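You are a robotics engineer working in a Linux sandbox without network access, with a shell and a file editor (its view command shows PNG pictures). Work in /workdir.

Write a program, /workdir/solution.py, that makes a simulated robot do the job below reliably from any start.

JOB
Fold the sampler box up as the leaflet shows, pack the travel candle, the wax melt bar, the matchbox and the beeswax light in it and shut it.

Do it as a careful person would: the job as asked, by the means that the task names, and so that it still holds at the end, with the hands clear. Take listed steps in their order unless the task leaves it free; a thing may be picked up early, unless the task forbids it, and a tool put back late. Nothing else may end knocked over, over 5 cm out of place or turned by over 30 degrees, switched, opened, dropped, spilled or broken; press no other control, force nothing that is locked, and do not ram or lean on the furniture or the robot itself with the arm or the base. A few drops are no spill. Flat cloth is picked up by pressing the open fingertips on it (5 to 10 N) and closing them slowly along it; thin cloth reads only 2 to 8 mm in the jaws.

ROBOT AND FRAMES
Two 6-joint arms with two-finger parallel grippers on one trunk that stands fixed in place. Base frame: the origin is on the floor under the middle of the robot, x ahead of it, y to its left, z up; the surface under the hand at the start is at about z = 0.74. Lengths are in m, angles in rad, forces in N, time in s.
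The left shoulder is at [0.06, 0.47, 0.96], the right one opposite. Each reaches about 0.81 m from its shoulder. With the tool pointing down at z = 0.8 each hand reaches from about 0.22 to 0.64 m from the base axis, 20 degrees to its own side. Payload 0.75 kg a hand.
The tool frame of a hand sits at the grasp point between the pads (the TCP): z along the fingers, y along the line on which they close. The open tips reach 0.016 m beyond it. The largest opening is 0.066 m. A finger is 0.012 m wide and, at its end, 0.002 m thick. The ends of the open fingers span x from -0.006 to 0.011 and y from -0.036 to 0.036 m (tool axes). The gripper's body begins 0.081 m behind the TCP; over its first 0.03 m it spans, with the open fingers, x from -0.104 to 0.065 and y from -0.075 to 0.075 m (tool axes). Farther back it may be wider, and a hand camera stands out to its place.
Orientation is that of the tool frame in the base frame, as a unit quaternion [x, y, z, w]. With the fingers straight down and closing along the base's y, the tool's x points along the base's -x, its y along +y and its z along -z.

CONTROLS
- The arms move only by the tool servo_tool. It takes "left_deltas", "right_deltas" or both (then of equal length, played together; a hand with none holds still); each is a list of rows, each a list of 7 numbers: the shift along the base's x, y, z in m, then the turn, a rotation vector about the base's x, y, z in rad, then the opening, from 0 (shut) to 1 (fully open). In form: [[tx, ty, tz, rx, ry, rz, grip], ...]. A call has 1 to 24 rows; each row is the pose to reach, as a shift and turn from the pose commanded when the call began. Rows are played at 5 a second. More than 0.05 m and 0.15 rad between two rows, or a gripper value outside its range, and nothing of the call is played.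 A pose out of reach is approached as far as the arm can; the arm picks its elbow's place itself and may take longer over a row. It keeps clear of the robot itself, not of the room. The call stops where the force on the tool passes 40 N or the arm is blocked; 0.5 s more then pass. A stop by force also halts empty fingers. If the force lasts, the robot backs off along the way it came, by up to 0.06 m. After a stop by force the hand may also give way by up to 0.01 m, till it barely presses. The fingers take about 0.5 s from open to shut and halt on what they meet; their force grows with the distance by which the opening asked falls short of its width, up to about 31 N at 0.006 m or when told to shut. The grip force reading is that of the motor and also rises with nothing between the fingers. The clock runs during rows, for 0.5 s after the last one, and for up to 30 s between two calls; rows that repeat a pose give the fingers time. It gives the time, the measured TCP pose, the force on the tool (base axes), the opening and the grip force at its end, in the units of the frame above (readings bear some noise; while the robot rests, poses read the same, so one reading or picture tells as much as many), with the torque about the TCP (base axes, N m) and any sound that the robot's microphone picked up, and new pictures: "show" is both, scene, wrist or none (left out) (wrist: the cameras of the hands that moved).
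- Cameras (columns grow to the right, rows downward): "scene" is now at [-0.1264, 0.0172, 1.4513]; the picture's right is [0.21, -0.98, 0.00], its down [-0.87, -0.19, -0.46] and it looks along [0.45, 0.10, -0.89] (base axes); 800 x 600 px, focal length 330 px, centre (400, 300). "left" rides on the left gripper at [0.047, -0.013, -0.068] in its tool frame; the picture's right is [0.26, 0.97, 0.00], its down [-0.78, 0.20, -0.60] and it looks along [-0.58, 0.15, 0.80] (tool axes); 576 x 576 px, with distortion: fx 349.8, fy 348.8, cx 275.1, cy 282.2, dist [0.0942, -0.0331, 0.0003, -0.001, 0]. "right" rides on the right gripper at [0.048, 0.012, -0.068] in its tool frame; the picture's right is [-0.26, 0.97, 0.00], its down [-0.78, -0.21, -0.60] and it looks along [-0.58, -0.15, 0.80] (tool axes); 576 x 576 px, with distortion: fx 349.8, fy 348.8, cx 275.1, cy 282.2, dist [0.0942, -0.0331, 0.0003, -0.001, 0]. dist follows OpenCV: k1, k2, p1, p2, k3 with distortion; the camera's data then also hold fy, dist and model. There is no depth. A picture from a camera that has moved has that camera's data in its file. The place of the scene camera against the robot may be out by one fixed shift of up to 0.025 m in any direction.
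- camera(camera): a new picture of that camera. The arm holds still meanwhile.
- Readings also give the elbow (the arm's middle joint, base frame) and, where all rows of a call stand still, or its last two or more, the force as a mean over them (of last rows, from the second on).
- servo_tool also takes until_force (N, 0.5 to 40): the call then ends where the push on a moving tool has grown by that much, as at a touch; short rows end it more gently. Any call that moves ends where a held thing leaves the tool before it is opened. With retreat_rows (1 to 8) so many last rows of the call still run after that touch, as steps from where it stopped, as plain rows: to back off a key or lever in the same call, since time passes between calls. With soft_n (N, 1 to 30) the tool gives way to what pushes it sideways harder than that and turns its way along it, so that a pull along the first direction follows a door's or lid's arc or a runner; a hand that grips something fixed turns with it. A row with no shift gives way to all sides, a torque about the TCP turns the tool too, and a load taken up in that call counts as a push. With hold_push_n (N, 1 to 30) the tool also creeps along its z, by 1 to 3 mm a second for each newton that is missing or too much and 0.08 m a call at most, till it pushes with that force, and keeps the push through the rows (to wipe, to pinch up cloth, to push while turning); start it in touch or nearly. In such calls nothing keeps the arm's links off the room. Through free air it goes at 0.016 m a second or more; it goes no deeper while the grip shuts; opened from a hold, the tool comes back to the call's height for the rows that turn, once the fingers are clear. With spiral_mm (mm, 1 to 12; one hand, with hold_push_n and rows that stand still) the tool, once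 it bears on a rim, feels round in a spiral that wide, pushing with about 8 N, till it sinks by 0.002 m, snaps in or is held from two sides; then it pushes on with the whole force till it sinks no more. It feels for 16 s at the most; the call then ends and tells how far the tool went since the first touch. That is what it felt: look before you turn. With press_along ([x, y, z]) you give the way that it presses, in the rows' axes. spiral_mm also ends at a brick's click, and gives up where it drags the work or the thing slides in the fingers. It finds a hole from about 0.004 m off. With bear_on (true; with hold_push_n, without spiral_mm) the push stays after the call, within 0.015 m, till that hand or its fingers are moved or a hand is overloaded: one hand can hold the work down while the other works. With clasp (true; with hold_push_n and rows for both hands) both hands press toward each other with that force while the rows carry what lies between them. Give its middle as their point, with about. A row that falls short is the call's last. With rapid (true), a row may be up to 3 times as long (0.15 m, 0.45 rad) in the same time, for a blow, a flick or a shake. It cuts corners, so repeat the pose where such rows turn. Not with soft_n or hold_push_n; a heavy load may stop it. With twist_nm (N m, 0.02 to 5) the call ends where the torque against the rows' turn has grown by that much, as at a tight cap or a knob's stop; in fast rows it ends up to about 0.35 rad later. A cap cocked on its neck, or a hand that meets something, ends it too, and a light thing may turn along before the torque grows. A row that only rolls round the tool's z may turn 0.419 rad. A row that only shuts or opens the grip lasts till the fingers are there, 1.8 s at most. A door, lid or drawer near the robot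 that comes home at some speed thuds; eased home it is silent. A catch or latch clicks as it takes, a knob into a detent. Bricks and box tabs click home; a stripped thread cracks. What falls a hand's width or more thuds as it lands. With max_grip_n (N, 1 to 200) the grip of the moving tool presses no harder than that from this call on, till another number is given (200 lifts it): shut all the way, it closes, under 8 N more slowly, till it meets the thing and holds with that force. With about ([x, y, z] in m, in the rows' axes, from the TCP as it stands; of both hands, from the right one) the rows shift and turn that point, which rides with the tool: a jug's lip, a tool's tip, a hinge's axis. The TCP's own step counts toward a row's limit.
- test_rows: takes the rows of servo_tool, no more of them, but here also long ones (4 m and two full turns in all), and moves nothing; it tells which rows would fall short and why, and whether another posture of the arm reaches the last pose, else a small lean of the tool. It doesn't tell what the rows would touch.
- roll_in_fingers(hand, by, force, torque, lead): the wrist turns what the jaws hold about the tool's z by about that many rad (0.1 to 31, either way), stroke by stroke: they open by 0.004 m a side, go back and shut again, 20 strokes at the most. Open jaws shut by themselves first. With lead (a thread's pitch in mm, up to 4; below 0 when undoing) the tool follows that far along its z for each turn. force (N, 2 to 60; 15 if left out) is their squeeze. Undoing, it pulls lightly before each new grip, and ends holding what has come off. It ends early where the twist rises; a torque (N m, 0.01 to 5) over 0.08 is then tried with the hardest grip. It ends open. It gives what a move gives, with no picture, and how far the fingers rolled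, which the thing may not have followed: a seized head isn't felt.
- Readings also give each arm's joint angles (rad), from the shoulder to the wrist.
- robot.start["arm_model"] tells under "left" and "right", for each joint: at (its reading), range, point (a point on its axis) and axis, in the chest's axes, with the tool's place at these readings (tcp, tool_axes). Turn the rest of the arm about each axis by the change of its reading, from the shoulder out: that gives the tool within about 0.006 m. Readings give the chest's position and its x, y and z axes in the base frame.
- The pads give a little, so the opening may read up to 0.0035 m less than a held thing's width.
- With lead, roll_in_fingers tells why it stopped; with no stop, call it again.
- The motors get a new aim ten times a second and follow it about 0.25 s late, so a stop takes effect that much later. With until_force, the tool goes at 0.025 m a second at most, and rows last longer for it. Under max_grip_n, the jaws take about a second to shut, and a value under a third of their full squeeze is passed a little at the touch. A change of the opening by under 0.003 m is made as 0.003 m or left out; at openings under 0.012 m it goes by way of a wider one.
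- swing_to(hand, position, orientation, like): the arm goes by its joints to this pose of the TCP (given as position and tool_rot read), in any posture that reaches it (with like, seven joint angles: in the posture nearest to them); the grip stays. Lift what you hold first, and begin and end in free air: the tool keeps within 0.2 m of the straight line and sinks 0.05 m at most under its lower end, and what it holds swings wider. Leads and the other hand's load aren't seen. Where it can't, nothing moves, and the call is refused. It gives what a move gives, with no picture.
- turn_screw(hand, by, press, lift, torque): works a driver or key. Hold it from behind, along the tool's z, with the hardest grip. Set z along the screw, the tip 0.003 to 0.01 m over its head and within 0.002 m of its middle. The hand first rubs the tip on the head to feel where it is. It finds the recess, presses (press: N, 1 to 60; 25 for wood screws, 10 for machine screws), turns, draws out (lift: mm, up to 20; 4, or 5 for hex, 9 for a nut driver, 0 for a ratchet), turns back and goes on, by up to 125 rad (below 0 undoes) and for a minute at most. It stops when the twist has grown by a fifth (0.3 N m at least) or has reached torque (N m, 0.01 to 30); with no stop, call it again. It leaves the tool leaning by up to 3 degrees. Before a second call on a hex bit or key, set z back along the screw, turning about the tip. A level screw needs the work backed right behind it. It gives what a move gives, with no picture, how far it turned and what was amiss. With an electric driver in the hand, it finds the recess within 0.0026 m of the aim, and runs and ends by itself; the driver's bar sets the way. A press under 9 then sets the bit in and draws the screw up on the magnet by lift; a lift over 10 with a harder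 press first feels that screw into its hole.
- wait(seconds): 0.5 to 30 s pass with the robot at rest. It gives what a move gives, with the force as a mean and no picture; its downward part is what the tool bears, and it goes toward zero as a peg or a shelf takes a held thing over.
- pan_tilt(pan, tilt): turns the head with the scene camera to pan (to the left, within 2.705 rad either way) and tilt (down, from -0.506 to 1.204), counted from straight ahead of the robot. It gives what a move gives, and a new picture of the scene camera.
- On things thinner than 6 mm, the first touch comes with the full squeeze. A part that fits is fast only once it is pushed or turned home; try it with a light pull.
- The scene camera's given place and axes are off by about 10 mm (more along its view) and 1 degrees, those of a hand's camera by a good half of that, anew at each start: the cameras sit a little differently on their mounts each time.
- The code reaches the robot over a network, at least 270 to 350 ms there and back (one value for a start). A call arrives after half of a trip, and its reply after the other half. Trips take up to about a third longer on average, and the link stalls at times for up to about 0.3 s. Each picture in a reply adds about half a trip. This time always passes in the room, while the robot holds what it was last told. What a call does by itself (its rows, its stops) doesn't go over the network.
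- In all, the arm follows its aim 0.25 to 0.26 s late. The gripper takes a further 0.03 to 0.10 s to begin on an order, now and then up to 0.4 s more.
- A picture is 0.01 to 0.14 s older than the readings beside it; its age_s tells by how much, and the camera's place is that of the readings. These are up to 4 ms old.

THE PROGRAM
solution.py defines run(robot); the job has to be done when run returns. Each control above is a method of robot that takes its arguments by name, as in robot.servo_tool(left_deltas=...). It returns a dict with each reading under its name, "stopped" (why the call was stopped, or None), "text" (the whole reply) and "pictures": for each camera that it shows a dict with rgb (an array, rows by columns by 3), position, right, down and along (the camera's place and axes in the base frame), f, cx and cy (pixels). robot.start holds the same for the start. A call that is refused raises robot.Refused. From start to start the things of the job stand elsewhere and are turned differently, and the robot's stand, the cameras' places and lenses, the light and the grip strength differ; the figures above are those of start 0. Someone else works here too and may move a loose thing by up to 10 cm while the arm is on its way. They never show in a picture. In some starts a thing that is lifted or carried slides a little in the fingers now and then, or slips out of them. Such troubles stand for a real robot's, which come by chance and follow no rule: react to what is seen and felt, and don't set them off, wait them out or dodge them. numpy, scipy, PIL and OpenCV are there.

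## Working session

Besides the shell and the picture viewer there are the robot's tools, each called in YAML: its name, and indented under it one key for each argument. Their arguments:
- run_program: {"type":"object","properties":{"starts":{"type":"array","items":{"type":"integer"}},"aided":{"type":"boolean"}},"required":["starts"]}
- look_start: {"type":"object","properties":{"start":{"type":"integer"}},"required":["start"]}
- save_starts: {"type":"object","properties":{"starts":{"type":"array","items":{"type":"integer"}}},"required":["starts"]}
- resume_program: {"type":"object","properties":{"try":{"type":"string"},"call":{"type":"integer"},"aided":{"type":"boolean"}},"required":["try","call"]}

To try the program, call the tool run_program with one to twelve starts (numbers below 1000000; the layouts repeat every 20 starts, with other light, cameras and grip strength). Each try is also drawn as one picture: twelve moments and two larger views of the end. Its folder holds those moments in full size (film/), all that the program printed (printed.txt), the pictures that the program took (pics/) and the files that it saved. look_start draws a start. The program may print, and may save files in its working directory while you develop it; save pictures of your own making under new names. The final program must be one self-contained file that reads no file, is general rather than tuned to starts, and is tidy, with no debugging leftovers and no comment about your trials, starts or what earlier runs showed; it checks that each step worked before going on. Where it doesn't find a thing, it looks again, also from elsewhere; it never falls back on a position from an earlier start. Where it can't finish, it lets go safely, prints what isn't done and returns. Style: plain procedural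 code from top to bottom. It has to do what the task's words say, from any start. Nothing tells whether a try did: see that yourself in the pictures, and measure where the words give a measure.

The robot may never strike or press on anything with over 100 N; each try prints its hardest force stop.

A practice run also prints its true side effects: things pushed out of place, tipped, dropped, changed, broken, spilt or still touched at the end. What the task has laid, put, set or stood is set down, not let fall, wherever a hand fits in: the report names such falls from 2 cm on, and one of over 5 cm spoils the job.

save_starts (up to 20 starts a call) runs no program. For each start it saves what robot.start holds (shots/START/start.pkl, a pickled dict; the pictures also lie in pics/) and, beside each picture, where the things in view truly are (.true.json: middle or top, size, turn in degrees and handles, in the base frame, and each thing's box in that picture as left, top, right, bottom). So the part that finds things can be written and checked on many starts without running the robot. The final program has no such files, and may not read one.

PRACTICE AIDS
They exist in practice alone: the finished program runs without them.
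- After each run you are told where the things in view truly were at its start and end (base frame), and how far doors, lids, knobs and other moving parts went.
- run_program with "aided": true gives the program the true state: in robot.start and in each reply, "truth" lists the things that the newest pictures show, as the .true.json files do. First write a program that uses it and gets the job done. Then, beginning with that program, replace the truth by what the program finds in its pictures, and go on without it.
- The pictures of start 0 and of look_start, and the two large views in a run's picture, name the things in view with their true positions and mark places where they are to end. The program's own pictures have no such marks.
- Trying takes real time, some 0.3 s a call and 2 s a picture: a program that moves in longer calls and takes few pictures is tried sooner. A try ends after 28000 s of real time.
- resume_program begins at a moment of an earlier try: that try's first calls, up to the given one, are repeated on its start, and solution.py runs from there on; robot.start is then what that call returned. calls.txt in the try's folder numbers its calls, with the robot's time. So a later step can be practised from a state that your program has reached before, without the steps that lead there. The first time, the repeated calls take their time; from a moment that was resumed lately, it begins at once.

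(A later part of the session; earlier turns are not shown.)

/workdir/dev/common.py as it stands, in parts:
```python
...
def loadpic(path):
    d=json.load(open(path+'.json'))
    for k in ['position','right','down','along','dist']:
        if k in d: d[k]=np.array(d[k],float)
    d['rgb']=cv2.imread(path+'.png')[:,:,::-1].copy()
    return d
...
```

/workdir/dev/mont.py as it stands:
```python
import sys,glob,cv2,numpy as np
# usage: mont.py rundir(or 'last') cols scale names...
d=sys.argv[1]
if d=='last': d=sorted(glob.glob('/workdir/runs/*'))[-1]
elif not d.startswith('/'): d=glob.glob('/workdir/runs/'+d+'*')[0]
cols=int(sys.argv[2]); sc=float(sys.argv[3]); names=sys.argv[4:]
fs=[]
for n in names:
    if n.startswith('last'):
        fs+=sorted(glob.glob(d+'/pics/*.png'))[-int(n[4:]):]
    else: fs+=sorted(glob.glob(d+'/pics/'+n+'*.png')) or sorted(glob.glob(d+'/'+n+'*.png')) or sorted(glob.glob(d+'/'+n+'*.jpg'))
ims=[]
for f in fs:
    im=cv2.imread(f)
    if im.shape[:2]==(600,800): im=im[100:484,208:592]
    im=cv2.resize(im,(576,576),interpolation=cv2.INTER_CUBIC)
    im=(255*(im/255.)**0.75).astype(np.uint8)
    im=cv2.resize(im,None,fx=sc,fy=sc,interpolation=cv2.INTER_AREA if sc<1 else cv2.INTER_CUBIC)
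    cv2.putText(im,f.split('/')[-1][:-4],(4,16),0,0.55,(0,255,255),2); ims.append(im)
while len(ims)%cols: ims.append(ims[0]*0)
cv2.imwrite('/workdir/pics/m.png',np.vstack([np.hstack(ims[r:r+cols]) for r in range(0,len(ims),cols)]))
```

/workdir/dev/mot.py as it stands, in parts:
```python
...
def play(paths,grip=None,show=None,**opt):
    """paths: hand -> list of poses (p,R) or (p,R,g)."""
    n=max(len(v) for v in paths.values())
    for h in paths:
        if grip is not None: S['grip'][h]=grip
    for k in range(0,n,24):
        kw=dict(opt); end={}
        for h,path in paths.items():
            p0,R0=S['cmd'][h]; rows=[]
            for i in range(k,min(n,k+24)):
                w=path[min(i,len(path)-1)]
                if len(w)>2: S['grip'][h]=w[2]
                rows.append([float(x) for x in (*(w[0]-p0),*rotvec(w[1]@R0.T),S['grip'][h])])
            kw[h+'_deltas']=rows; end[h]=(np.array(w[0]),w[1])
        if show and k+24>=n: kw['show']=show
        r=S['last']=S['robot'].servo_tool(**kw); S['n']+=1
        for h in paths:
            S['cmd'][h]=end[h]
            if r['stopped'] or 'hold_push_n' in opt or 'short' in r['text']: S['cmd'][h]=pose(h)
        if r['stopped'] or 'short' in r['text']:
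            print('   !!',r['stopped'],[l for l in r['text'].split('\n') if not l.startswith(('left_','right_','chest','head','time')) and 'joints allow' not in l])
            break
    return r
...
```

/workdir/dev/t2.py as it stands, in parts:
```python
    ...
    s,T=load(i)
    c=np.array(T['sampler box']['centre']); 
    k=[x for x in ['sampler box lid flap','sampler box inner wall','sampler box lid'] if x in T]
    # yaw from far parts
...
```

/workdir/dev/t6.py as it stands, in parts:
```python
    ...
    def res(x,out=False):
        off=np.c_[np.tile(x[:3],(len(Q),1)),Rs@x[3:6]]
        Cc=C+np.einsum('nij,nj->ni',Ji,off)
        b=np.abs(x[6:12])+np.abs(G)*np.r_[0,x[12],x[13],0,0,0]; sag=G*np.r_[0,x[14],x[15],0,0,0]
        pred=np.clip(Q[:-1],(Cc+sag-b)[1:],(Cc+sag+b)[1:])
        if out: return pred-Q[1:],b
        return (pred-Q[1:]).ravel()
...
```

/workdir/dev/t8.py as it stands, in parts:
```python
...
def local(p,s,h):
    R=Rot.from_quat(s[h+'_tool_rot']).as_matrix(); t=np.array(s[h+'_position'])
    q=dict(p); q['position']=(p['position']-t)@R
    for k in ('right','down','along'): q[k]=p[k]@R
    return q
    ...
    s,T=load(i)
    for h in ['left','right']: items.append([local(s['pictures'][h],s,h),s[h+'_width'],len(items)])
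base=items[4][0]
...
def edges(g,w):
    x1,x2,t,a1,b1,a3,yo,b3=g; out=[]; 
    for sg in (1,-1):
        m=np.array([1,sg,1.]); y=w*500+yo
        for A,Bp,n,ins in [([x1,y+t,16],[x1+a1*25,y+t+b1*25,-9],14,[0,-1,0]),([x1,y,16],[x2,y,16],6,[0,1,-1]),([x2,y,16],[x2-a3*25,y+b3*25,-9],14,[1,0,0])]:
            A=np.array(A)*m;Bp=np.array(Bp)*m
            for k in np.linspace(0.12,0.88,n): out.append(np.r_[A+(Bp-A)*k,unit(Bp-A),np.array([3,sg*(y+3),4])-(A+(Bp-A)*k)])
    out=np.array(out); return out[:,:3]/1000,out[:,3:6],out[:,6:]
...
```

View /workdir/pics/m.png

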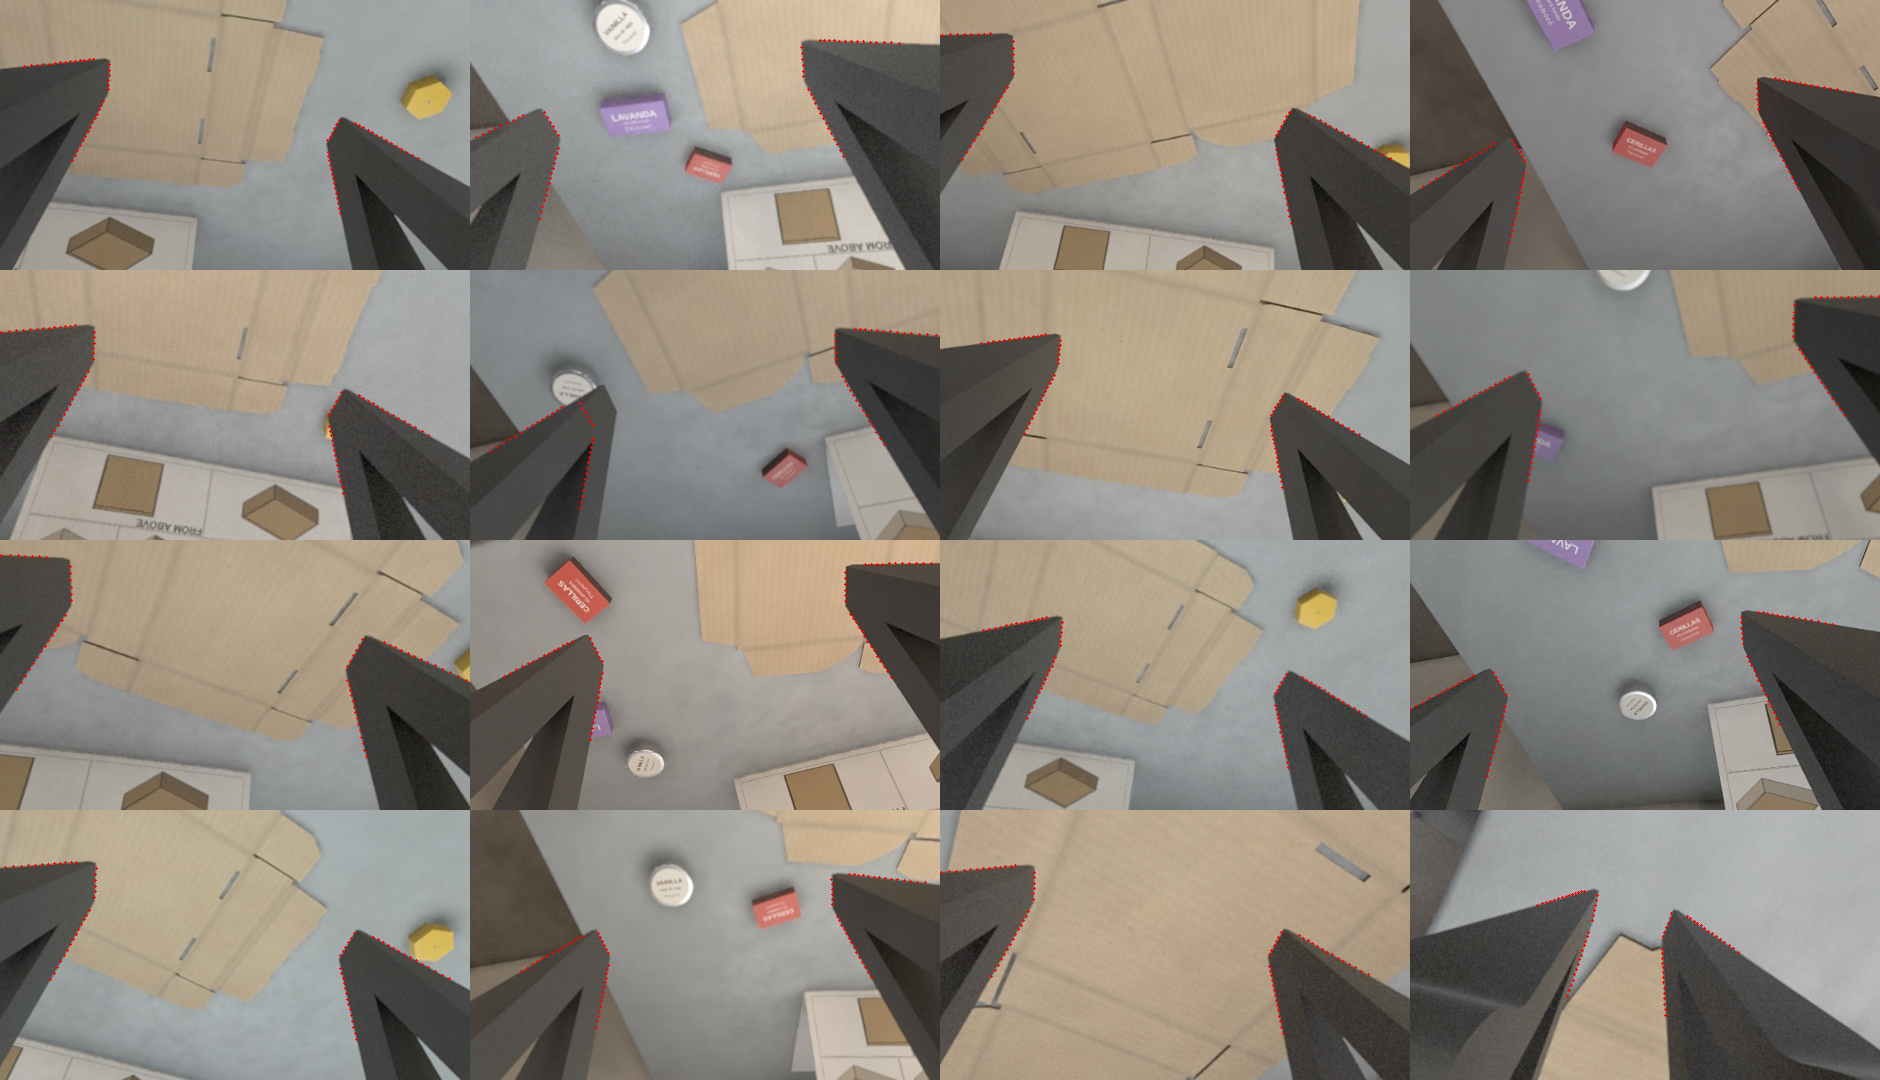

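```bash
cd /workdir/dev; cat > core.py <<'EOF'
import numpy as np
import cv2
from scipy.ndimage import map_coordinates
from scipy.optimize import least_squares
from scipy.spatial.transform import Rotation

HANDS = ("left", "right")
TABLE = 0.74
OPENING = 0.0659
DOWN = np.diag([-1.0, 1.0, -1.0])
UP = np.array([0.0, 0.0, 1.0])
JOINTS = [0, 1, 3, 4, 5, 6]
S = {}


class Failed(Exception):
    """A step could not be done."""


# ---------------------------------------------------------------- geometry

def unit(v):
    v = np.asarray(v, float)
    return v / np.linalg.norm(v, axis=-1, keepdims=True)


def rot(vector):
    return cv2.Rodrigues(np.asarray(vector, float))[0]


def rotvec(R):
    return Rotation.from_matrix(R).as_rotvec()


def turn(axis, degrees):
    return rot(unit(axis) * np.radians(degrees))


def tool(along, x_hint):
    """Tool orientation with the fingers pointing along a direction."""
    z = unit(along)
    x = unit(np.asarray(x_hint, float) - z * (z @ x_hint))
    return np.c_[x, np.cross(z, x), z]


# ---------------------------------------------------------------- arms

def forward(hand, q):
    """Tool position and axes, joint points and joint axes for six joint angles."""
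    m = S["arm"][hand]
    R, t, points, axes = np.eye(3), np.zeros(3), [], []
    for point, axis, angle in zip(m["point"], m["axis"], q - m["at"]):
        points.append(R @ point + t)
        axes.append(R @ axis)
        step = rot(axis * angle)
        t = t + R @ (point - step @ point)
        R = R @ step
    return R @ m["tcp"] + t, R @ m["axes"], np.array(points), np.array(axes)


def inverse(hand, q, p, R):
    """Joint angles near q for a tool pose, and how far they fall short."""
    low, high = S["arm"][hand]["range"].T
    for _ in range(40):
        p1, R1, points, axes = forward(hand, q)
        error = np.r_[p - p1, 0.2 * cv2.Rodrigues(R @ R1.T)[0].ravel()]
        if np.linalg.norm(error) < 5e-5:
            break
        jac = np.vstack([np.cross(axes, p1 - points).T, 0.2 * axes.T])
        step = jac.T @ np.linalg.solve(jac @ jac.T + 1e-5 * np.eye(6), error)
        q = np.clip(q + step * min(1.0, 0.25 / (np.abs(step).max() + 1e-12)), low, high)
    return q, np.linalg.norm(error)


def joint_lead(hand, q, side):
    """How far each joint's command has to lead it against friction and sag."""
    p, _, points, axes = forward(hand, q)
    lever = 0.4 * (points[1] + points[2]) + 0.35 * (points[2] + points[4]) + 0.45 * (points[4] + p) - 2.4 * points[1]
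    load = 9.81 * axes[1] @ np.cross(UP, lever)
    lead = side * np.array([0.003, 0.0085 + 0.0016 * abs(load), 0.009, 0.0032, 0.0055, 0.0033]) * S["friction"][hand]
    lead[1] -= 0.0034 * load
    return lead


def joints(hand):
    """Measured joint angles, refined by the finer pose reading."""
    q = np.array(S["reply"][hand + "_joint angles"])[JOINTS]
    R = Rotation.from_quat(S["reply"][hand + "_tool_rot"]).as_matrix()
    return inverse(hand, q, np.array(S["reply"][hand + "_position"]), R)[0]


def true_pose(hand, q):
    p, R = forward(hand, q)[:2]
    return p + S["shift"][hand], S["twist"][hand] @ R


def pose(hand):
    """Where the tool is."""
    return true_pose(hand, joints(hand))


def goal(hand):
    """Where the tool was last sent."""
    return true_pose(hand, S["goal"][hand])


def solve(hand, q, p, R):
    return inverse(hand, q, p - S["shift"][hand], S["twist"][hand].T @ R)


def call(name, **arguments):
    S["reply"] = getattr(S["robot"], name)(**arguments)
    S["calls"] += 1
    return S["reply"]


def begin(robot):
    start = robot.start
    S.update(robot=robot, reply=start, calls=0, arm={}, shift={}, twist={}, goal={}, command={}, side={},
             grip={}, mount={}, friction={})
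    chest = np.array(start["chest position"])
    for hand in HANDS:
        m = start["arm_model"][hand]
        S["arm"][hand] = dict(point=np.array(m["point"])[JOINTS] + chest, axis=unit(np.array(m["axis"])[JOINTS]),
                              at=np.array(m["at"])[JOINTS], range=np.array(m["range"])[JOINTS] + [0.04, -0.04],
                              tcp=np.array(m["tcp"]) + chest, axes=Rotation.from_matrix(np.array(m["tool_axes"]).T).as_matrix())
        S["shift"][hand], S["twist"][hand], S["friction"][hand] = np.zeros(3), np.eye(3), 1.0
        S["grip"][hand] = min(1.0, start[hand + "_width"] / OPENING)
        anchor(hand, np.zeros(6))


def anchor(hand, side):
    """Take the measured posture as the one that the present command stands for."""
    S["side"][hand] = side
    S["goal"][hand] = q = joints(hand)
    S["command"][hand] = q + joint_lead(hand, q, side)


def between(a, b, step=0.03):
    """Poses on the straight way from a to b, without a."""
    shift, vector = b[0] - a[0], rotvec(b[1] @ a[1].T)
    n = int(max(np.linalg.norm(shift) / step, np.linalg.norm(vector) / min(0.12, 8 * step))) + 1
    return [(a[0] + shift * k / n, rot(vector * k / n) @ a[1]) for k in range(1, n + 1)]


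def plan(hand, path):
    """Commands for a path, each joint led by its friction in the way that it is about to go."""
    q, side, grip = S["goal"][hand], S["side"][hand], S["grip"][hand]
    held, command, steps = q, S["command"][hand], []
    for index, point in enumerate(path):
        target, short = solve(hand, q, point[0], point[1])
        if short > 0.002:
            raise Failed(f"the {hand} hand cannot reach {np.round(point[0], 3)}")
        moving = (np.abs(target - held) > 0.0012) | ((target - held) * side > 0)
        new_side = np.where(moving, np.sign(target - held), side)
        held = np.where(moving, target, held)
        stops = [(q, grip)] if index == 0 and np.any(new_side != side) else []
        grip = point[2] if len(point) > 2 else grip
        for stop, opening in stops + [(target, grip)]:
            aim = stop + joint_lead(hand, stop, new_side)
            (p0, R0), (p1, R1) = forward(hand, command)[:2], forward(hand, aim)[:2]
            n = int(max(np.linalg.norm(p1 - p0) / 0.046, np.linalg.norm(rotvec(R1 @ R0.T)) / 0.138,
                        np.abs(aim - command).max() / 0.25)) + 1
            steps += [(command + (aim - command) * k / n, q + (stop - q) * k / n, new_side, opening) for k in range(1, n + 1)]
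            command, q = aim, stop
        side = new_side
    return steps


def drive(paths, touch=False, show=None, **options):
    """Play a path for one hand or both; with touch the arm may be left pressing on something."""
    plans = {hand: plan(hand, path) for hand, path in paths.items()}
    total = max(len(steps) for steps in plans.values()) + (1 if show else 0)
    for first in range(0, total, 24):
        arguments = dict(options, **({"show": show} if show and first + 24 >= total else {}))
        for hand, steps in plans.items():
            p0, R0 = forward(hand, S["command"][hand])[:2]
            rows = arguments[hand + "_deltas"] = []
            for k in range(first, min(total, first + 24)):
                S["command"][hand], S["goal"][hand], S["side"][hand], S["grip"][hand] = steps[min(k, len(steps) - 1)]
                p, R = forward(hand, S["command"][hand])[:2]
                rows.append([float(v) for v in (*(p - p0), *rotvec(R @ R0.T), S["grip"][hand])])
        if call("servo_tool", **arguments)["stopped"]:
            print("stopped:", S["reply"]["stopped"])
            for hand in plans:
                anchor(hand, np.zeros(6))
            return False
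    S["miss"] = {hand: pose(hand)[0] - goal(hand)[0] for hand in plans}
    if not touch:
        for hand in plans:
            anchor(hand, S["side"][hand])
    return True


def move(hand, p, R=None, grip=None, step=0.03, **options):
    """Straight move of the tool."""
    start = goal(hand)
    path = between(start, (np.asarray(p, float), start[1] if R is None else R), step)
    if grip is not None:
        path = [point + (grip,) for point in path]
    return drive({hand: path}, **options)


def shift(hand, by, **options):
    return move(hand, goal(hand)[0] + by, **options)


def place(hand, p, R=None, within=0.001, **options):
    """Move through free air and correct what the arm missed."""
    R = goal(hand)[1] if R is None else R
    for _ in range(4):
        move(hand, p, R, **options)
        if np.linalg.norm(pose(hand)[0] - p) < within:
            break


def set_grip(hand, opening, rows=3, **options):
    return drive({hand: [goal(hand) + (opening,)] * rows}, touch=True, **options)
EOF
cat > vis.py <<'EOF'
from core import *

# ---------------------------------------------------------------- cameras

def project(view, points):
    """Pixels of points, for a view with its position p and axes R."""
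    local = (np.asarray(points, float) - view["p"]) @ view["R"]
    depth = np.maximum(local[..., 2], 1e-3)
    x, y = local[..., 0] / depth, local[..., 1] / depth
    k1, k2, p1, p2, k3 = view["dist"]
    r2 = np.minimum(x * x + y * y, 1.8)
    gain = 1 + r2 * (k1 + r2 * (k2 + r2 * k3))
    x, y = x * gain + 2 * p1 * x * y + p2 * (r2 + 2 * x * x), y * gain + p1 * (r2 + 2 * y * y) + 2 * p2 * x * y
    return np.stack([x, y], -1) * view["focal"] + view["centre"]


def make_view(picture):
    rgb = cv2.GaussianBlur(picture["rgb"].astype(np.float32), (0, 0), 0.7)
    soft = cv2.GaussianBlur(rgb, (0, 0), 0.7)
    return dict(rgb=picture["rgb"], light=np.log(rgb.mean(2) + 12), grey=rgb.mean(2),
                warm=(soft[..., 0] - soft[..., 2]) / (soft[..., 0] + soft[..., 2] + 16),
                p=np.array(picture["position"], float), R=Rotation.from_matrix(np.c_[picture["right"], picture["down"], picture["along"]]).as_matrix(),
                focal=np.array([picture["f"], picture.get("fy", picture["f"])]), centre=np.array([picture["cx"], picture["cy"]]),
                dist=np.array(picture.get("dist", np.zeros(5)), float))


def sample(image, pixels, outside=0.0):
    return map_coordinates(image, [pixels[..., 1], pixels[..., 0]], order=1, cval=outside)


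def normals(view, points, along, outward):
    """Pixels of edge points and the edges' outward normals in the picture."""
    pixels = project(view, points)
    tangent = project(view, points + 5e-4 * along) - pixels
    normal = unit(np.c_[tangent[:, 1], -tangent[:, 0]] + 1e-9)
    away = project(view, points + 5e-4 * outward) - pixels
    return pixels, normal * np.where((normal * away).sum(1) < 0, -1.0, 1.0)[:, None]


def peak(score, offsets, reach):
    """Offset and height of each row's best peak, nearer ones preferred."""
    rows = np.arange(len(score))
    best = np.clip((score * np.exp(-(offsets / (1.3 * reach)) ** 2)).argmax(1), 2, len(offsets) - 3)
    height = score[rows, best]
    weight = np.stack([np.maximum(score[rows, best + k] - 0.5 * height, 0) for k in range(-2, 3)], 1) + 1e-9
    return offsets[best] + 0.5 * (weight @ np.arange(-2, 3)) / weight.sum(1), height


def finger_outline(width):
    """Points, directions and outward hints along the silhouette of both fingertips, in tool axes."""
    rows = []
    for sign in (1, -1):
        y = width * 500
        for a, b, n in (([7.9, y + 2.1, 16], [13.2, y + 11.95, -9], 14), ([7.9, y, 16], [-2, y, 16], 7),
                        ([-2, y, 16], [-10.3, y + 2.1, -9], 14)):
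            a, b = np.array(a) * [1, sign, 1], np.array(b) * [1, sign, 1]
            for point in np.linspace(a, b, n + 2)[1:-1]:
                rows.append(np.r_[point / 1000, unit(b - a), unit(point - [3, sign * (y + 3), 4])])
    rows = np.array(rows)
    return rows[:, :3], rows[:, 3:6], rows[:, 6:]


def fit_mount(view, width):
    """The camera's place on the hand, from the fingertips in its picture (view in tool axes)."""
    points, along, outward = finger_outline(width)

    def moved(x):
        return dict(view, p=view["p"] + x[3:], R=rot(x[:3]) @ view["R"])

    def contrast(pixels, normal, gap):
        inner, outer = sample(view["light"], pixels - gap * normal), sample(view["light"], pixels + gap * normal)
        return np.clip(outer - inner, -0.2, 0.6) * (inner < np.log(110))

    grid = np.stack(np.meshgrid(*[np.arange(-0.018, 0.0181, 0.0012)] * 3), -1).reshape(-1, 3)
    pixels, normal = normals(view, points, along, outward)
    votes = contrast(project(view, points[None, ::2] - grid[:, None]), normal[::2], 4).sum(1)
    x = np.r_[0, 0, 0, grid[votes.argmax()]]
    for reach in (6, 4, 3, 2):
        pixels, normal = normals(moved(x), points, along, outward)
        offsets = np.arange(-reach - 1, reach + 1.1, 0.5)
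        line = pixels[:, None] + normal[:, None] * offsets[:, None]
        offset, height = peak(sample(view["grey"], line + normal[:, None]) - sample(view["grey"], line - normal[:, None]), offsets, reach)
        found, good = pixels + normal * offset[:, None], height > 8
        result = least_squares(lambda x: np.r_[((project(moved(x), points) - found) * normal).sum(1)[good], x[:3] / 0.015],
                               x, loss="soft_l1", f_scale=0.5, x_scale=0.01)
        x = result.x
    agree = (np.abs(result.fun[:-3]) < 0.7).sum() / len(points)
    return (moved(x)["p"], moved(x)["R"]), agree


def hand_view(hand, fresh=True):
    """A picture of a hand's camera, placed by the calibrated mount and pose."""
    if fresh:
        call("camera", camera=hand)
    view = make_view(S["reply"]["pictures"][hand])
    if hand not in S["mount"]:
        p = np.array(S["reply"][hand + "_position"])
        R = Rotation.from_quat(S["reply"][hand + "_tool_rot"]).as_matrix()
        mount, agree = fit_mount(dict(view, p=(view["p"] - p) @ R, R=R.T @ view["R"]), S["reply"][hand + "_width"])
        if agree < 0.8:
            raise Failed(f"the {hand} camera does not show the fingertips clearly")
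        S["mount"][hand] = mount
    p, R = pose(hand)
    view.update(p=p + R @ S["mount"][hand][0], R=R @ S["mount"][hand][1], tcp=p)
    return view


# ---------------------------------------------------------------- the box

# The box frame lies on the table under the middle of the bottom: y points to the lid, z up.
CARD = 0.0028
SIDE_X, WALL_Y, EAR_Y, WALL_TOP, LID_Y, FLAP_Y, WING_X = 0.0864, 0.0815, 0.0782, 0.1308, 0.1306, 0.2835, 0.0821
SIDE_HEIGHT, WALL_WIDTH = 0.0496, 0.0068


def make_panels():
    """Each panel's parent, hinge point, hinge axis and outline in the flat blank (parents first)."""
    def mirrored(half):
        return half + [(-x, y) for x, y in half[::-1]]

    panels = {
        "bottom": (None, (0, 0), (1, 0), mirrored([(86.4, -81.5), (86.4, 81.5)])),
        "front": ("bottom", (0, -81.5), (-1, 0), mirrored([(88.2, -130.8), (88.2, -85.5), (86.4, -81.5)])),
        "top": ("front", (0, -130.8), (-1, 0), mirrored([(86, -137.6), (88.2, -130.8)])),
        "inner": ("top", (0, -137.6), (-1, 0), mirrored([(30.1, -185.8), (32.1, -188.8), (63.3, -188.8), (65.3, -185.8),
                                                       (81.2, -185.8), (84.2, -137.6)])),
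        "back": ("bottom", (0, 81.5), (1, 0), mirrored([(86.7, 81.5), (86.7, 130.6)])),
        "lid": ("back", (0, 130.6), (1, 0), mirrored([(82.1, 130.6), (82.1, 283.5)])),
        "flap": ("lid", (0, 283.5), (1, 0), mirrored([(77.8, 283.5), (65.7, 324.9)])),
    }
    for s in (1, -1):
        for name, parent, point, axis, outline in (
                ("side", "bottom", (86.4, 0), (0, -s), [(86.4, -78.2), (136, -78.2), (136, 78.2), (86.4, 78.2)]),
                ("front ear", ("side", s), (0, -78.2), (-1, 0), [(90.1, -139.4), (123.9, -139.4), (134.1, -119.4), (134.1, -78.2), (90.1, -78.2)]),
                ("back ear", ("side", s), (0, 78.2), (1, 0), [(90.1, 78.2), (134.1, 78.2), (134.1, 114.6), (124, 134.5), (90.1, 134.5)]),
                ("wing", "lid", (82.1, 0), (0, -s), [(82.1, 136), (90, 138.2), (96, 141.9), (106.8, 152.7), (115.8, 166.9), (123.3, 182.2),
                                                     (123.3, 261.3), (82.1, 277.8)])):
            panels[name, s] = (parent, (s * point[0], point[1]), axis, [(s * x, y) for x, y in outline][::s])
    return {name: dict(parent=parent, point=np.r_[np.array(point) / 1000, CARD / 2], axis=np.r_[axis, 0.0], outline=np.array(outline) / 1000)
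            for name, (parent, point, axis, outline) in panels.items()}


PANELS = make_panels()
NAMES = list(PANELS)


def make_edges():
    """Points along all panel edges: panel, the panel whose hinge the edge is (or -1), place, direction."""
    slots = [np.array([(s * 29.3, -78.2), (s * 29.3, -73.6), (s * 66.1, -73.6), (s * 66.1, -78.2)][::s]) / 1000 for s in (1, -1)]
    rows = []
    for index, name in enumerate(NAMES):
        hinges = [k for k, other in enumerate(NAMES) if k and (other == name or PANELS[other]["parent"] == name)]
        for outline in [PANELS[name]["outline"]] + (slots if name == "bottom" else []):
            for a, b in zip(outline, np.roll(outline, -1, 0)):
                n = max(1, int(np.linalg.norm(b - a) / 0.003))
                for k in range(n):
                    point = a + (b - a) * (k + 0.5) / n
                    on = [h for h in hinges if abs(np.cross(PANELS[NAMES[h]]["axis"], np.r_[point, 0] - PANELS[NAMES[h]]["point"])[2]) < 2e-4]
                    rows.append((index, on[0] if on else -1, *point, CARD / 2, *unit(b - a), 0))
    rows = np.array(rows)
    return rows[:, 0].astype(int), rows[:, 1].astype(int), rows[:, 2:5], rows[:, 5:8]


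EDGES = make_edges()


def box_frame():
    x, y, yaw = S["box"]
    return np.array([x, y, TABLE]), rot([0, 0, yaw])


def fold(angles):
    """Rotation and shift of every panel from the flat blank into the base frame."""
    origin, axes = box_frame()
    frames = {None: (axes, origin)}
    for name, panel in PANELS.items():
        R, t = frames[panel["parent"]]
        step = rot(panel["axis"] * np.radians(angles.get(name, 0.0)))
        frames[name] = (R @ step, t + R @ (panel["point"] - step @ panel["point"]))
    return np.array([frames[name][0] for name in NAMES]), np.array([frames[name][1] for name in NAMES])


def hidden(eye, points, own, frames):
    """Which points lie behind another panel."""
    covered = np.zeros(len(points), bool)
    for index, name in enumerate(NAMES):
        a, b = (eye - frames[1][index]) @ frames[0][index], (points - frames[1][index]) @ frames[0][index]
        face = CARD if a[2] > CARD / 2 else 0.0
        k = (face - a[2]) / (b[:, 2] - a[2] + 1e-12)
        hit = a[:2] + k[:, None] * (b[:, :2] - a[:2])
        outline = cv2.convexHull(PANELS[name]["outline"].astype(np.float32))[:, 0]
        sides = unit(np.roll(outline, -1, 0) - outline)
        depth = (sides[:, 0] * (hit[:, 1:] - outline[:, 1]) - sides[:, 1] * (hit[:, :1] - outline[:, 0])).min(1)
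        covered |= (own != index) & (k > 0) & (np.abs(b[:, 2] - face) > 0.001) & (k < 1) & (depth > -0.001)
    return covered


def visible_edges(view, angles):
    """The edges that a view should show: panel, place on the flat blank, pixel, normal, and whether a dark cut face lies beside."""
    panel, hinge, flat, along = EDGES
    frames = fold(angles)
    R, t = frames[0][panel], frames[1][panel]
    outward = np.cross(along, UP)
    sight = np.einsum("nij,ni->nj", R, view["p"] - t) - flat
    face = np.sign(sight[:, 2])
    bend = np.where(hinge < 0, 0.0, np.array([angles.get(name, 0.0) for name in NAMES])[hinge])
    inset = np.where(face > 0, np.tan(np.radians(np.clip(bend, 0, 110)) / 2), 0) * CARD / 2
    flat = flat + UP * (face * CARD / 2)[:, None] - outward * inset[:, None]
    points = np.einsum("nij,nj->ni", R, flat) + t
    pixels, normal = normals(view, points, np.einsum("nij,nj->ni", R, along), np.einsum("nij,nj->ni", R, outward))
    distance = np.linalg.norm(sight, axis=1)
    cut = (hinge < 0) & ((sight * outward).sum(1) / distance ** 2 * CARD * view["focal"][0] > 0.8)
    size = np.array(view["grey"].shape[::-1])
    keep = ((hinge < 0) | (bend > 25)) & (np.abs(sight[:, 2]) > 0.1 * distance) & np.all((pixels > 4) & (pixels < size - 5), 1)
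    keep &= ((points - view["p"]) @ view["R"][:, 2] > 0.02) & ~hidden(view["p"], points, panel, frames)
    return panel[keep], flat[keep], pixels[keep], normal[keep], cut[keep], hinge[keep] >= 0


def edge_score(view, pixels, normal, cut, gap=1.0):
    """How much the picture looks like the end of a card face at these pixels."""
    inner, outer = pixels - gap * normal, pixels + gap * normal
    step = sample(view["light"], inner, 4.5) - sample(view["light"], outer, 4.5)
    warm = sample(view["warm"], pixels - (gap + 1) * normal)
    score = np.where(cut, step, np.abs(step)) + 3 * np.maximum(warm - sample(view["warm"], outer + normal), 0)
    return score * (warm > view["card"]) * (sample(view["arm"], outer, 1.0) < 0.5)


def mark_arms(view):
    """Note where the dark, colourless robot covers the picture, and how warm the card's colour is at least."""
    bright = view["grey"] > 60
    view["card"] = 0.4 * np.percentile(view["warm"][bright], 85) + 0.6 * min(0.03, np.percentile(view["warm"][bright], 10))
    dark = ((view["grey"] < 0.45 * np.percentile(view["grey"], 85)) & (view["warm"] < view["card"] + 0.06)).astype(np.uint8)
    view["arm"] = cv2.dilate(cv2.morphologyEx(dark, cv2.MORPH_OPEN, np.ones((11, 11))), np.ones((7, 7))).astype(np.float32)


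def fit_box(view, free=(), slack=(0.004, 0.01), reaches=(12, 8, 5, 3, 2), spread=15.0):
    """Fit the view's pose and some hinge angles to the card's edges.

    Returns the correction of the view (turn about the tool, shift), the angles and the share of edges found."""
    if "arm" not in view:
        mark_arms(view)
    pivot = view.get("tcp", view["p"])
    prior = np.r_[0.01, 0.01, 0.01 + 3 * slack[1], slack[1], slack[1], slack[0], [spread] * len(free)]

    def unpack(x):
        R = rot(x[:3])
        angles = dict(S["angles"], **{})
        angles.update({name: S["angles"].get(name, 0.0) + change for name, change in zip(free, x[6:])})
        return dict(view, p=pivot + x[3:6] + R @ (view["p"] - pivot), R=R @ view["R"]), angles

    x = np.zeros(len(prior))
    for reach in reaches:
        panel, flat, pixels, normal, cut, crease = visible_edges(*unpack(x))
        if len(panel) < 12:
            return x, S["angles"], 0.0, {}
        offsets = np.arange(-reach - 1, reach + 1.1, 0.5)
        score = edge_score(view, pixels[:, None] + normal[:, None] * offsets[:, None], normal[:, None], cut[:, None])
        offset, height = peak(score, offsets, reach)
        found = pixels + normal * offset[:, None]
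        weight = np.clip((height - 0.05) / 0.15, 0, 1) * np.where(crease, 0.4, 1.0)

        def misfit(x):
            moved, angles = unpack(x)
            R, t = fold(angles)
            return ((project(moved, np.einsum("nij,nj->ni", R[panel], flat) + t[panel]) - found) * normal).sum(1)

        for _ in range(4):
            error = misfit(x)
            jac = np.stack([(misfit(x + d) - error) / 0.01 for d in np.diag(prior) * 0.01], 1)
            w = weight / (1 + (error / (0.3 * reach)) ** 2) / (0.6 * reach) ** 2
            x = x - prior * np.linalg.solve(jac.T @ (jac * w[:, None]) + np.eye(len(x)), jac.T @ (w * error) + x / prior)
    clear = (sample(view["arm"], pixels) < 0.5) & ~crease
    hit = clear & (weight > 0) & (np.abs(misfit(x)) < 1.2)
    seen = {name: (int(hit[panel == k].sum()), int(clear[panel == k].sum())) for k, name in enumerate(NAMES)}
    view["fit"] = (pixels, hit, clear)
    return x, unpack(x)[1], hit.sum() / max(clear.sum(), 20), seen


def look(hand, free=(), fresh=True, first=False, **options):
    """Look at the box with a hand's camera and correct the box's place, its angles and the hand's pose."""
    view = hand_view(hand, fresh)
    if first:
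        options = dict(slack=(0.015, 0.015), reaches=(30, 22, 15, 10, 6, 4, 3, 2))
    x, angles, share, seen = fit_box(view, free, **options)
    S["debug"](hand, view, x, angles, share, seen, free)
    if share < 0.4:
        return None
    S["angles"] = angles
    twist, move_by = x[:3].copy(), x[3:6].copy()
    if not first:
        centre = S["box"][:2] - view["tcp"][:2] - move_by[:2]
        S["box"] = np.r_[view["tcp"][:2] + rot([0, 0, -twist[2]])[:2, :2] @ centre, S["box"][2] - twist[2]]
        twist[2], move_by[:2] = 0, 0
    S["shift"][hand] = S["shift"][hand] + move_by
    S["twist"][hand] = rot(twist) @ S["twist"][hand]
    return seen
EOF
cat > dbg.py <<'EOF'
import pickle, os, glob, copy
from vis import *
def short(n): return n if isinstance(n,str) else n[0].replace('front ','f').replace('back ','b')+('+' if n[1]>0 else '-')
TRUE={'front':'front wall','top':'wall top','inner':'inner wall','back':'back wall','lid':'lid','flap':'lid flap'}
for s,w in ((1,'right'),(-1,'left')):
    TRUE.update({('side',s):w+' side',('front ear',s):w+' front ear',('back ear',s):w+' back ear',('wing',s):w+' lid wing'})
def truth():
    return {x['name'].replace('sampler box ',''):x for x in S['reply'].get('truth',[])}
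def true_angles():
    t=truth(); return {k:t[v]['now'] for k,v in TRUE.items() if v in t}
def true_box():
    t=truth().get('sampler box')
    return t and np.r_[t['centre'][:2],np.radians(t['yaw'])]
def tstr():
    t=truth()
    if not t: return ''
    b=t['sampler box']
    return 'TRUE '+' '.join(f'{short(k)}={v:.0f}' for k,v in true_angles().items() if abs(v)>0.5)+f" box={b['centre']},{b['yaw']},{b['tilt']}"
def debug(hand,view,x,angles,share,seen,free):
    print(f"#{S['calls']} look {hand[0]} share={share:.2f} rot={np.degrees(x[:3]).round(1).tolist()} d={(x[3:6]*1000).round(1).tolist()}",
          ' '.join(f'{short(k)}={angles[k]:.0f}{list(seen.get(k,()))}' for k in free),tstr())
    im=(255*(view['rgb'][:,:,::-1]/255.)**0.8).astype(np.uint8).copy()
    if 'fit' in view:
        for u,h,c in zip(*view['fit']): cv2.circle(im,tuple(u.round().astype(int)),1,(0,200,0) if h else (0,0,255) if c else (255,128,0),-1)
    cv2.imwrite(f"fit{S['calls']:03d}{hand[0]}.jpg",im)
    keep={k:v for k,v in view.items() if k in('rgb','p','R','focal','centre','dist','tcp')}
    os.makedirs('views',exist_ok=True)
    pickle.dump((keep,dict(S['angles']),S['box'].copy(),free,true_angles(),true_box()),open(f"views/{S['calls']:03d}{hand[0]}.pkl",'wb'))
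def inbox(p):
    o,B=box_frame(); return ((p-o)@B*1000).round(1).tolist()
def rep(h,tag=''):
    r=S['reply']; p,R=pose(h); g=goal(h)
    tip=p+R@[0.003,0,0.016]
    print(f"#{S['calls']} {tag} {h[0]} tip={inbox(tip)} miss={(S['miss'].get(h,np.zeros(3))@box_frame()[1]*1000).round(1).tolist()} F={(np.array(r[h+'_contact_force'])@box_frame()[1]).round(1).tolist()} w={r[h+'_width']*1000:.1f}",
          [l for l in r['text'].split('\n') if not l.startswith(('left_','right_','chest','head','time')) and 'joints allow' not in l] or '', tstr() if r.get('pictures') else '')
def save(tag):
    pickle.dump({k:v for k,v in S.items() if k not in('robot','reply','debug')},open(f"state_{tag}.pkl",'wb'))
    print(f"== saved {tag} at call {S['calls']} t={S['reply']['time']}")
def restore(robot,run,tag):
    S.update(pickle.load(open(glob.glob(f'/workdir/runs/{run}*')[0]+f'/state_{tag}.pkl','rb')))
    S.update(robot=robot,reply=robot.start,debug=debug)
EOF
cat > t9.py <<'EOF'
from common import load,loadpic
from dbg import *
import time
for i in range(20):
    s,T=load(i)
    class Rb: start=s
    begin(Rb); S['debug']=lambda *a: print('   ',np.degrees(a[2][:3]).round(1),(a[2][3:6]*1000).round(1),round(a[4],2),end='')
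    b=T['sampler box']; S['box']=np.r_[b['centre'][:2],np.radians(b['yaw'])]; S['angles']={}
    t=time.time()
    for h in HANDS:
        try: look(h,fresh=False,first=True)
        except Failed as e: print(e,end='')
    print(round(time.time()-t,1))
EOF
python3 t9.py
```

```text
    [ 1.  -0.9 -3. ] [0.8 1.8 1.2] 0.99    [-1.2 -2.5  4.6] [ 6.6 -5.3  2. ] 1.00.7
    [-1.1 -2.2 -1.9] [-3.6 -5.9  2.5] 0.99    [ 1.4  0.3 -0.7] [-5.8  8.8  6. ] 0.980.6
    [-0.4 -0.5  1.5] [-1.4 -3.1  0.5] 0.99    [ 0.5  0.2 -1.1] [-2.4  1.   0.4] 1.00.6
    [-0.4  0.3  3.6] [-2.4 -0.6  1.8] 1.0    [-0.2 -0.1  2.9] [ 5.4 -6.9  2.3] 1.00.7
    [ 1.5 -3.7 -0.7] [ 2.2 -2.2  0.5] 0.98    [ 2.3  1.6 -1.5] [-10.   13.2   5.7] 1.00.6
    [ 1.4 -2.   1.5] [3.9 3.4 2.1] 0.98    [-1.  -0.6  0.8] [ 18.5 -13.4  -2.9] 1.00.6
    [-0.6  1.6 -1.7] [-3.3 -0.1  0.3] 1.0    [-0.1 -0.1  1.4] [-1.2 -2.5  0. ] 0.970.6
    [ 1.6 -1.9 -3.1] [3.8 2.3 2.5] 0.99    [2.8 0.3 4.5] [-12.4  14.6   0.4] 0.970.7
    [ 3.  -1.3 -0. ] [4.7 8.1 0.2] 0.96    [-0.6  0.   3.2] [ 17.8 -27.1  -9.4] 0.920.5
    [ 1.5 -1.1  2.6] [3.8 5.6 0.7] 0.99    [ 0.9  0.4 -1.9] [-9.4 11.4  5.2] 0.920.5
    [-0.5  3.5  6.5] [-4.2  4.4  0.6] 0.98    [-0.9 -2.6 -0.9] [8.3 0.1 4. ] 1.00.6
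    [-2.9 -1.9  1.6] [ -7.4 -12.4   3.8] 1.0    [-1.5  0.7  3.8] [  7.4 -22.6 -16.3] 0.880.6
    [ 1.7 -1.3 -2.4] [3.7 2.1 0.1] 1.0    [-0.  -0.  -1.7] [ 2.2 -3.3 -0.7] 1.00.5
    [-0.1  1.5 -1.8] [-2.3  2.8  0.4] 1.0    [-0.  -0.1 -0.6] [12.6 -2.4  3.1] 1.00.5
    [ 0.4  1.3 -1.3] [0.2 4.8 0.1] 1.0    [ 0.3  0.1 -2. ] [-17.   15.8  17.8] 0.80.6
    [-0.   0.5  2.2] [-1.4  2.6  1.7] 0.99    [ 0.2  0.1 -7.4] [-14.2   7.7  15.4] 0.310.6
    [-0.3 -0.2 -0.5] [-2.1 -1.1  1.9] 0.99    [ 1.2 -0.1 -3. ] [-2.6 15.1  7.8] 0.990.6
    [ 2.3 -2.2 -1.2] [2.7 0.3 1.1] 0.99    [ 0.1 -0.1 -2.5] [4.8 2.9 5.7] 0.950.6
    [0.8 2.9 1.7] [-3.  10.4  0.6] 0.95    [ 1.9  0.6 -3. ] [-23.2  34.3   7.6] 0.920.6
    [-2.7 -1.5 -2. ] [-5.2 -9.6  1. ] 1.0    [ 0.9 -0.1 -1.9] [-12.3   5.9  16.1] 0.810.6
```

```bash
cd /workdir; cat > dev/ex.py <<'EOF'
from dbg import *
X,Y=np.array([1.,0,0]),np.array([0,1.,0])
def W(p): o,B=box_frame(); return o+B@np.asarray(p,float)
def WR(R): return box_frame()[1]@R
def tipoff(sign,w): return np.array([0.003,sign*w/2,0.016])
def at(point,R,off):
    """tool pose putting tool point `off` at box point"""
    return W(point)-WR(R)@off, WR(R)
def setup(robot):
    begin(robot); S['debug']=debug; S['angles']={}; S['box']=true_box(); S['miss']={}
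    yaw=S['box'][2]
    S['front']='left' if np.cos(yaw)<0 else 'right'; S['back']='right' if S['front']=='left' else 'left'
    f,b=S['front'],S['back']
    Rf=tool(-UP,-Y); Rb=tool(-UP,Y)
    drive({f:[p+(1,) for p in between(goal(f),at([0,-0.19,0.16],Rf,np.zeros(3)))],b:[p+(1,) for p in between(goal(b),at([0,0.2,0.16],Rb,np.zeros(3)))]})
    call('pan_tilt',pan=0.0,tilt=1.0)
    look(f,first=True); look(b,first=True)
EOF
cat > solution.py <<'EOF'
import sys; sys.path.insert(0,'/workdir/dev')
from ex import *
def run(robot):
    setup(robot)
    f,b=S['front'],S['back']
    Rb=tool(turn(X,-30)@-UP,Y)
    place(b,*at([0,0.05,0.03],Rb,tipoff(0,0))); rep(b); look(b)
    place(b,*at([0,0.05,0.006],Rb,tipoff(0,0))); rep(b)
    for z in [0.003,0.0,-0.003,-0.006,-0.012]:
        move(b,*at([0,0.05,z],Rb,tipoff(0,0)),touch=True); rep(b,z)
    R=tool(turn(Y,15)@-UP,-Y); sg=np.sign(R[0,1]); off=tipoff(sg,OPENING)
    print(R,sg)
    place(f,*at([0.145,-0.04,0.04],R,off)); rep(f); look(f)
    place(f,*at([0.143,-0.04,0.005],R,off)); rep(f); look(f)
    save('a')
    for z in [0.002,0,-0.002]:
        move(f,*at([0.143,-0.04,z],R,off),touch=True); rep(f,z)
    for x in [0.139,0.136,0.134,0.132]:
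        move(f,*at([x,-0.04,-0.002],R,off),touch=True); rep(f,x)
    look(f)
    for a in [3,7,12,20,30]:
        r=0.132-SIDE_X
        move(f,*at([SIDE_X+r*np.cos(np.radians(a)),-0.04,r*np.sin(np.radians(a))],R,off),touch=True,show='wrist'); rep(f,a)
EOF
```

```text
(no output)
```

run_program:
  starts: [2]
  aided: true

```text
start 2: the program crashed; ended at 6 s after 3 calls; force stops 0; side effects: none; picture: runs/005_start2/film.png
truly, at the start (base frame, m): sampler box middle [0.409, 0.002, 0.741], turned -174.0 degrees; travel candle middle [0.472, -0.392, 0.75], turned -117.0 degrees; sampler box inside top [0.409, 0.0, 0.743], turned -174.0 degrees; wax melt bar middle [0.298, -0.356, 0.749], turned -61.0 degrees; matchbox middle [0.671, -0.171, 0.748], turned 128.0 degrees; beeswax light middle [0.515, 0.232, 0.749], turned 166.0 degrees; sampler box right side middle [0.299, -0.009, 0.741], turned to 0.0 degrees (shut 90.0, open 0.0); sampler box front wall middle [0.398, 0.108, 0.741], turned to -0.0 degrees (shut 90.0, open 0.0); sampler box right front ear middle [0.288, 0.098, 0.741], turned to -0.0 degrees (shut 90.0, open 0.0); sampler box right lid wing middle [0.33, -0.218, 0.741], turned to 0.0 degrees (shut 90.0, open 0.0); sampler box wall top middle [0.396, 0.135, 0.741], turned to -0.0 degrees (shut 90.0, open 0.0); sampler box lid middle [0.43, -0.204, 0.741], turned to 0.0 degrees (shut 90.0, open 0.0); sampler box inner wall middle [0.393, 0.163, 0.741], turned to 0.0 degrees (shut 90.0, open 0.0); sampler box right back ear middle [0.31, -0.114, 0.741], turned to 0.0 degrees (shut 90.0, open 0.0); sampler box back wall middle [0.42, -0.104, 0.741], turned to -0.0 degrees (shut 90.0, open 0.0); sampler box lid flap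 middle [0.44, -0.3, 0.741], turned to 0.0 degrees (shut 90.0, open 0.0)
truly, at the end (base frame, m): sampler box middle [0.409, 0.002, 0.741], turned -174.0 degrees; travel candle middle [0.472, -0.392, 0.75], turned -117.0 degrees; sampler box inside top [0.409, 0.0, 0.743], turned -174.0 degrees; wax melt bar middle [0.298, -0.356, 0.749], turned -61.0 degrees; matchbox middle [0.671, -0.171, 0.748], turned 128.0 degrees; beeswax light middle [0.515, 0.232, 0.749], turned 166.0 degrees; sampler box inner wall middle [0.393, 0.163, 0.741], turned to 0.0 degrees (shut 90.0, open 0.0); sampler box lid middle [0.43, -0.204, 0.741], turned to 0.0 degrees (shut 90.0, open 0.0); sampler box wall top middle [0.396, 0.135, 0.741], turned to -0.0 degrees (shut 90.0, open 0.0); sampler box front wall middle [0.398, 0.108, 0.741], turned to -0.0 degrees (shut 90.0, open 0.0); sampler box back wall middle [0.42, -0.104, 0.741], turned to -0.0 degrees (shut 90.0, open 0.0); sampler box left lid wing middle [0.531, -0.197, 0.741], turned to 0.0 degrees (shut 90.0, open 0.0); sampler box right lid wing middle [0.33, -0.218, 0.741], turned to 0.0 degrees (shut 90.0, open 0.0); sampler box lid flap middle [0.44, -0.3, 0.741], turned to 0.0 degrees (shut 90.0, open 0.0); sampler box right front ear middle [0.288, 0.098, 0.741], turned to -0.0 degrees (shut 90.0, open 0.0); sampler box left front ear middle [0.509, 0.12, 0.741], turned to -0.0 degrees (shut 90.0, open 0.0)
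truly, parts that move: sampler box right side turns from 90 (shut) to 0 (open) degrees: 0 at the start, 0 to 0 on the way, 0 at the end; sampler box front wall turns from 90 (shut) to 0 (open) degrees: -0 at the start, -0 to -0 on the way, -0 at the end; sampler box right front ear turns from 90 (shut) to 0 (open) degrees: -0 at the start, -0 to -0 on the way, -0 at the end; sampler box right lid wing turns from 90 (shut) to 0 (open) degrees: 0 at the start, 0 to 0 on the way, 0 at the end; sampler box wall top turns from 90 (shut) to 0 (open) degrees: -0 at the start, -0 to -0 on the way, -0 at the end; sampler box lid turns from 90 (shut) to 0 (open) degrees: 0 at the start, 0 to 0 on the way, 0 at the end; sampler box inner wall turns from 90 (shut) to 0 (open) degrees: 0 at the start, 0 to 0 on the way, 0 at the end; sampler box right back ear turns from 90 (shut) to 0 (open) degrees: 0 at the start, 0 to 0 on the way, 0 at the end
Traceback (most recent call last):
  File "solution.py", line 4, in run
    setup(robot)
    ~~~~~^^^^^^^
  File "/workdir/dev/ex.py", line 17, in setup
    look(f,first=True); look(b,first=True)
    ~~~~^^^^^^^^^^^^^^
  File "/workdir/dev/vis.py", line 281, in look
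    view = hand_view(hand, fresh)
  File "/workdir/dev/vis.py", line 97, in hand_view
    p = np.array(S["reply"][hand + "_position"])
                 ~~~~~~~~~~^^^^^^^^^^^^^^^^^^^^
KeyError: 'left_position'
```

```bash
cd /workdir; d=$(ls -d runs/* | tail -1); cat $d/printed.txt; python3 dev/mont.py last 4 0.8 last8
```

```text
Traceback (most recent call last):
  File "solution.py", line 4, in run
    setup(robot)
    ~~~~~^^^^^^^
  File "/workdir/dev/ex.py", line 17, in setup
    look(f,first=True); look(b,first=True)
    ~~~~^^^^^^^^^^^^^^
  File "/workdir/dev/vis.py", line 281, in look
    view = hand_view(hand, fresh)
  File "/workdir/dev/vis.py", line 97, in hand_view
    p = np.array(S["reply"][hand + "_position"])
                 ~~~~~~~~~~^^^^^^^^^^^^^^^^^^^^
KeyError: 'left_position'
```

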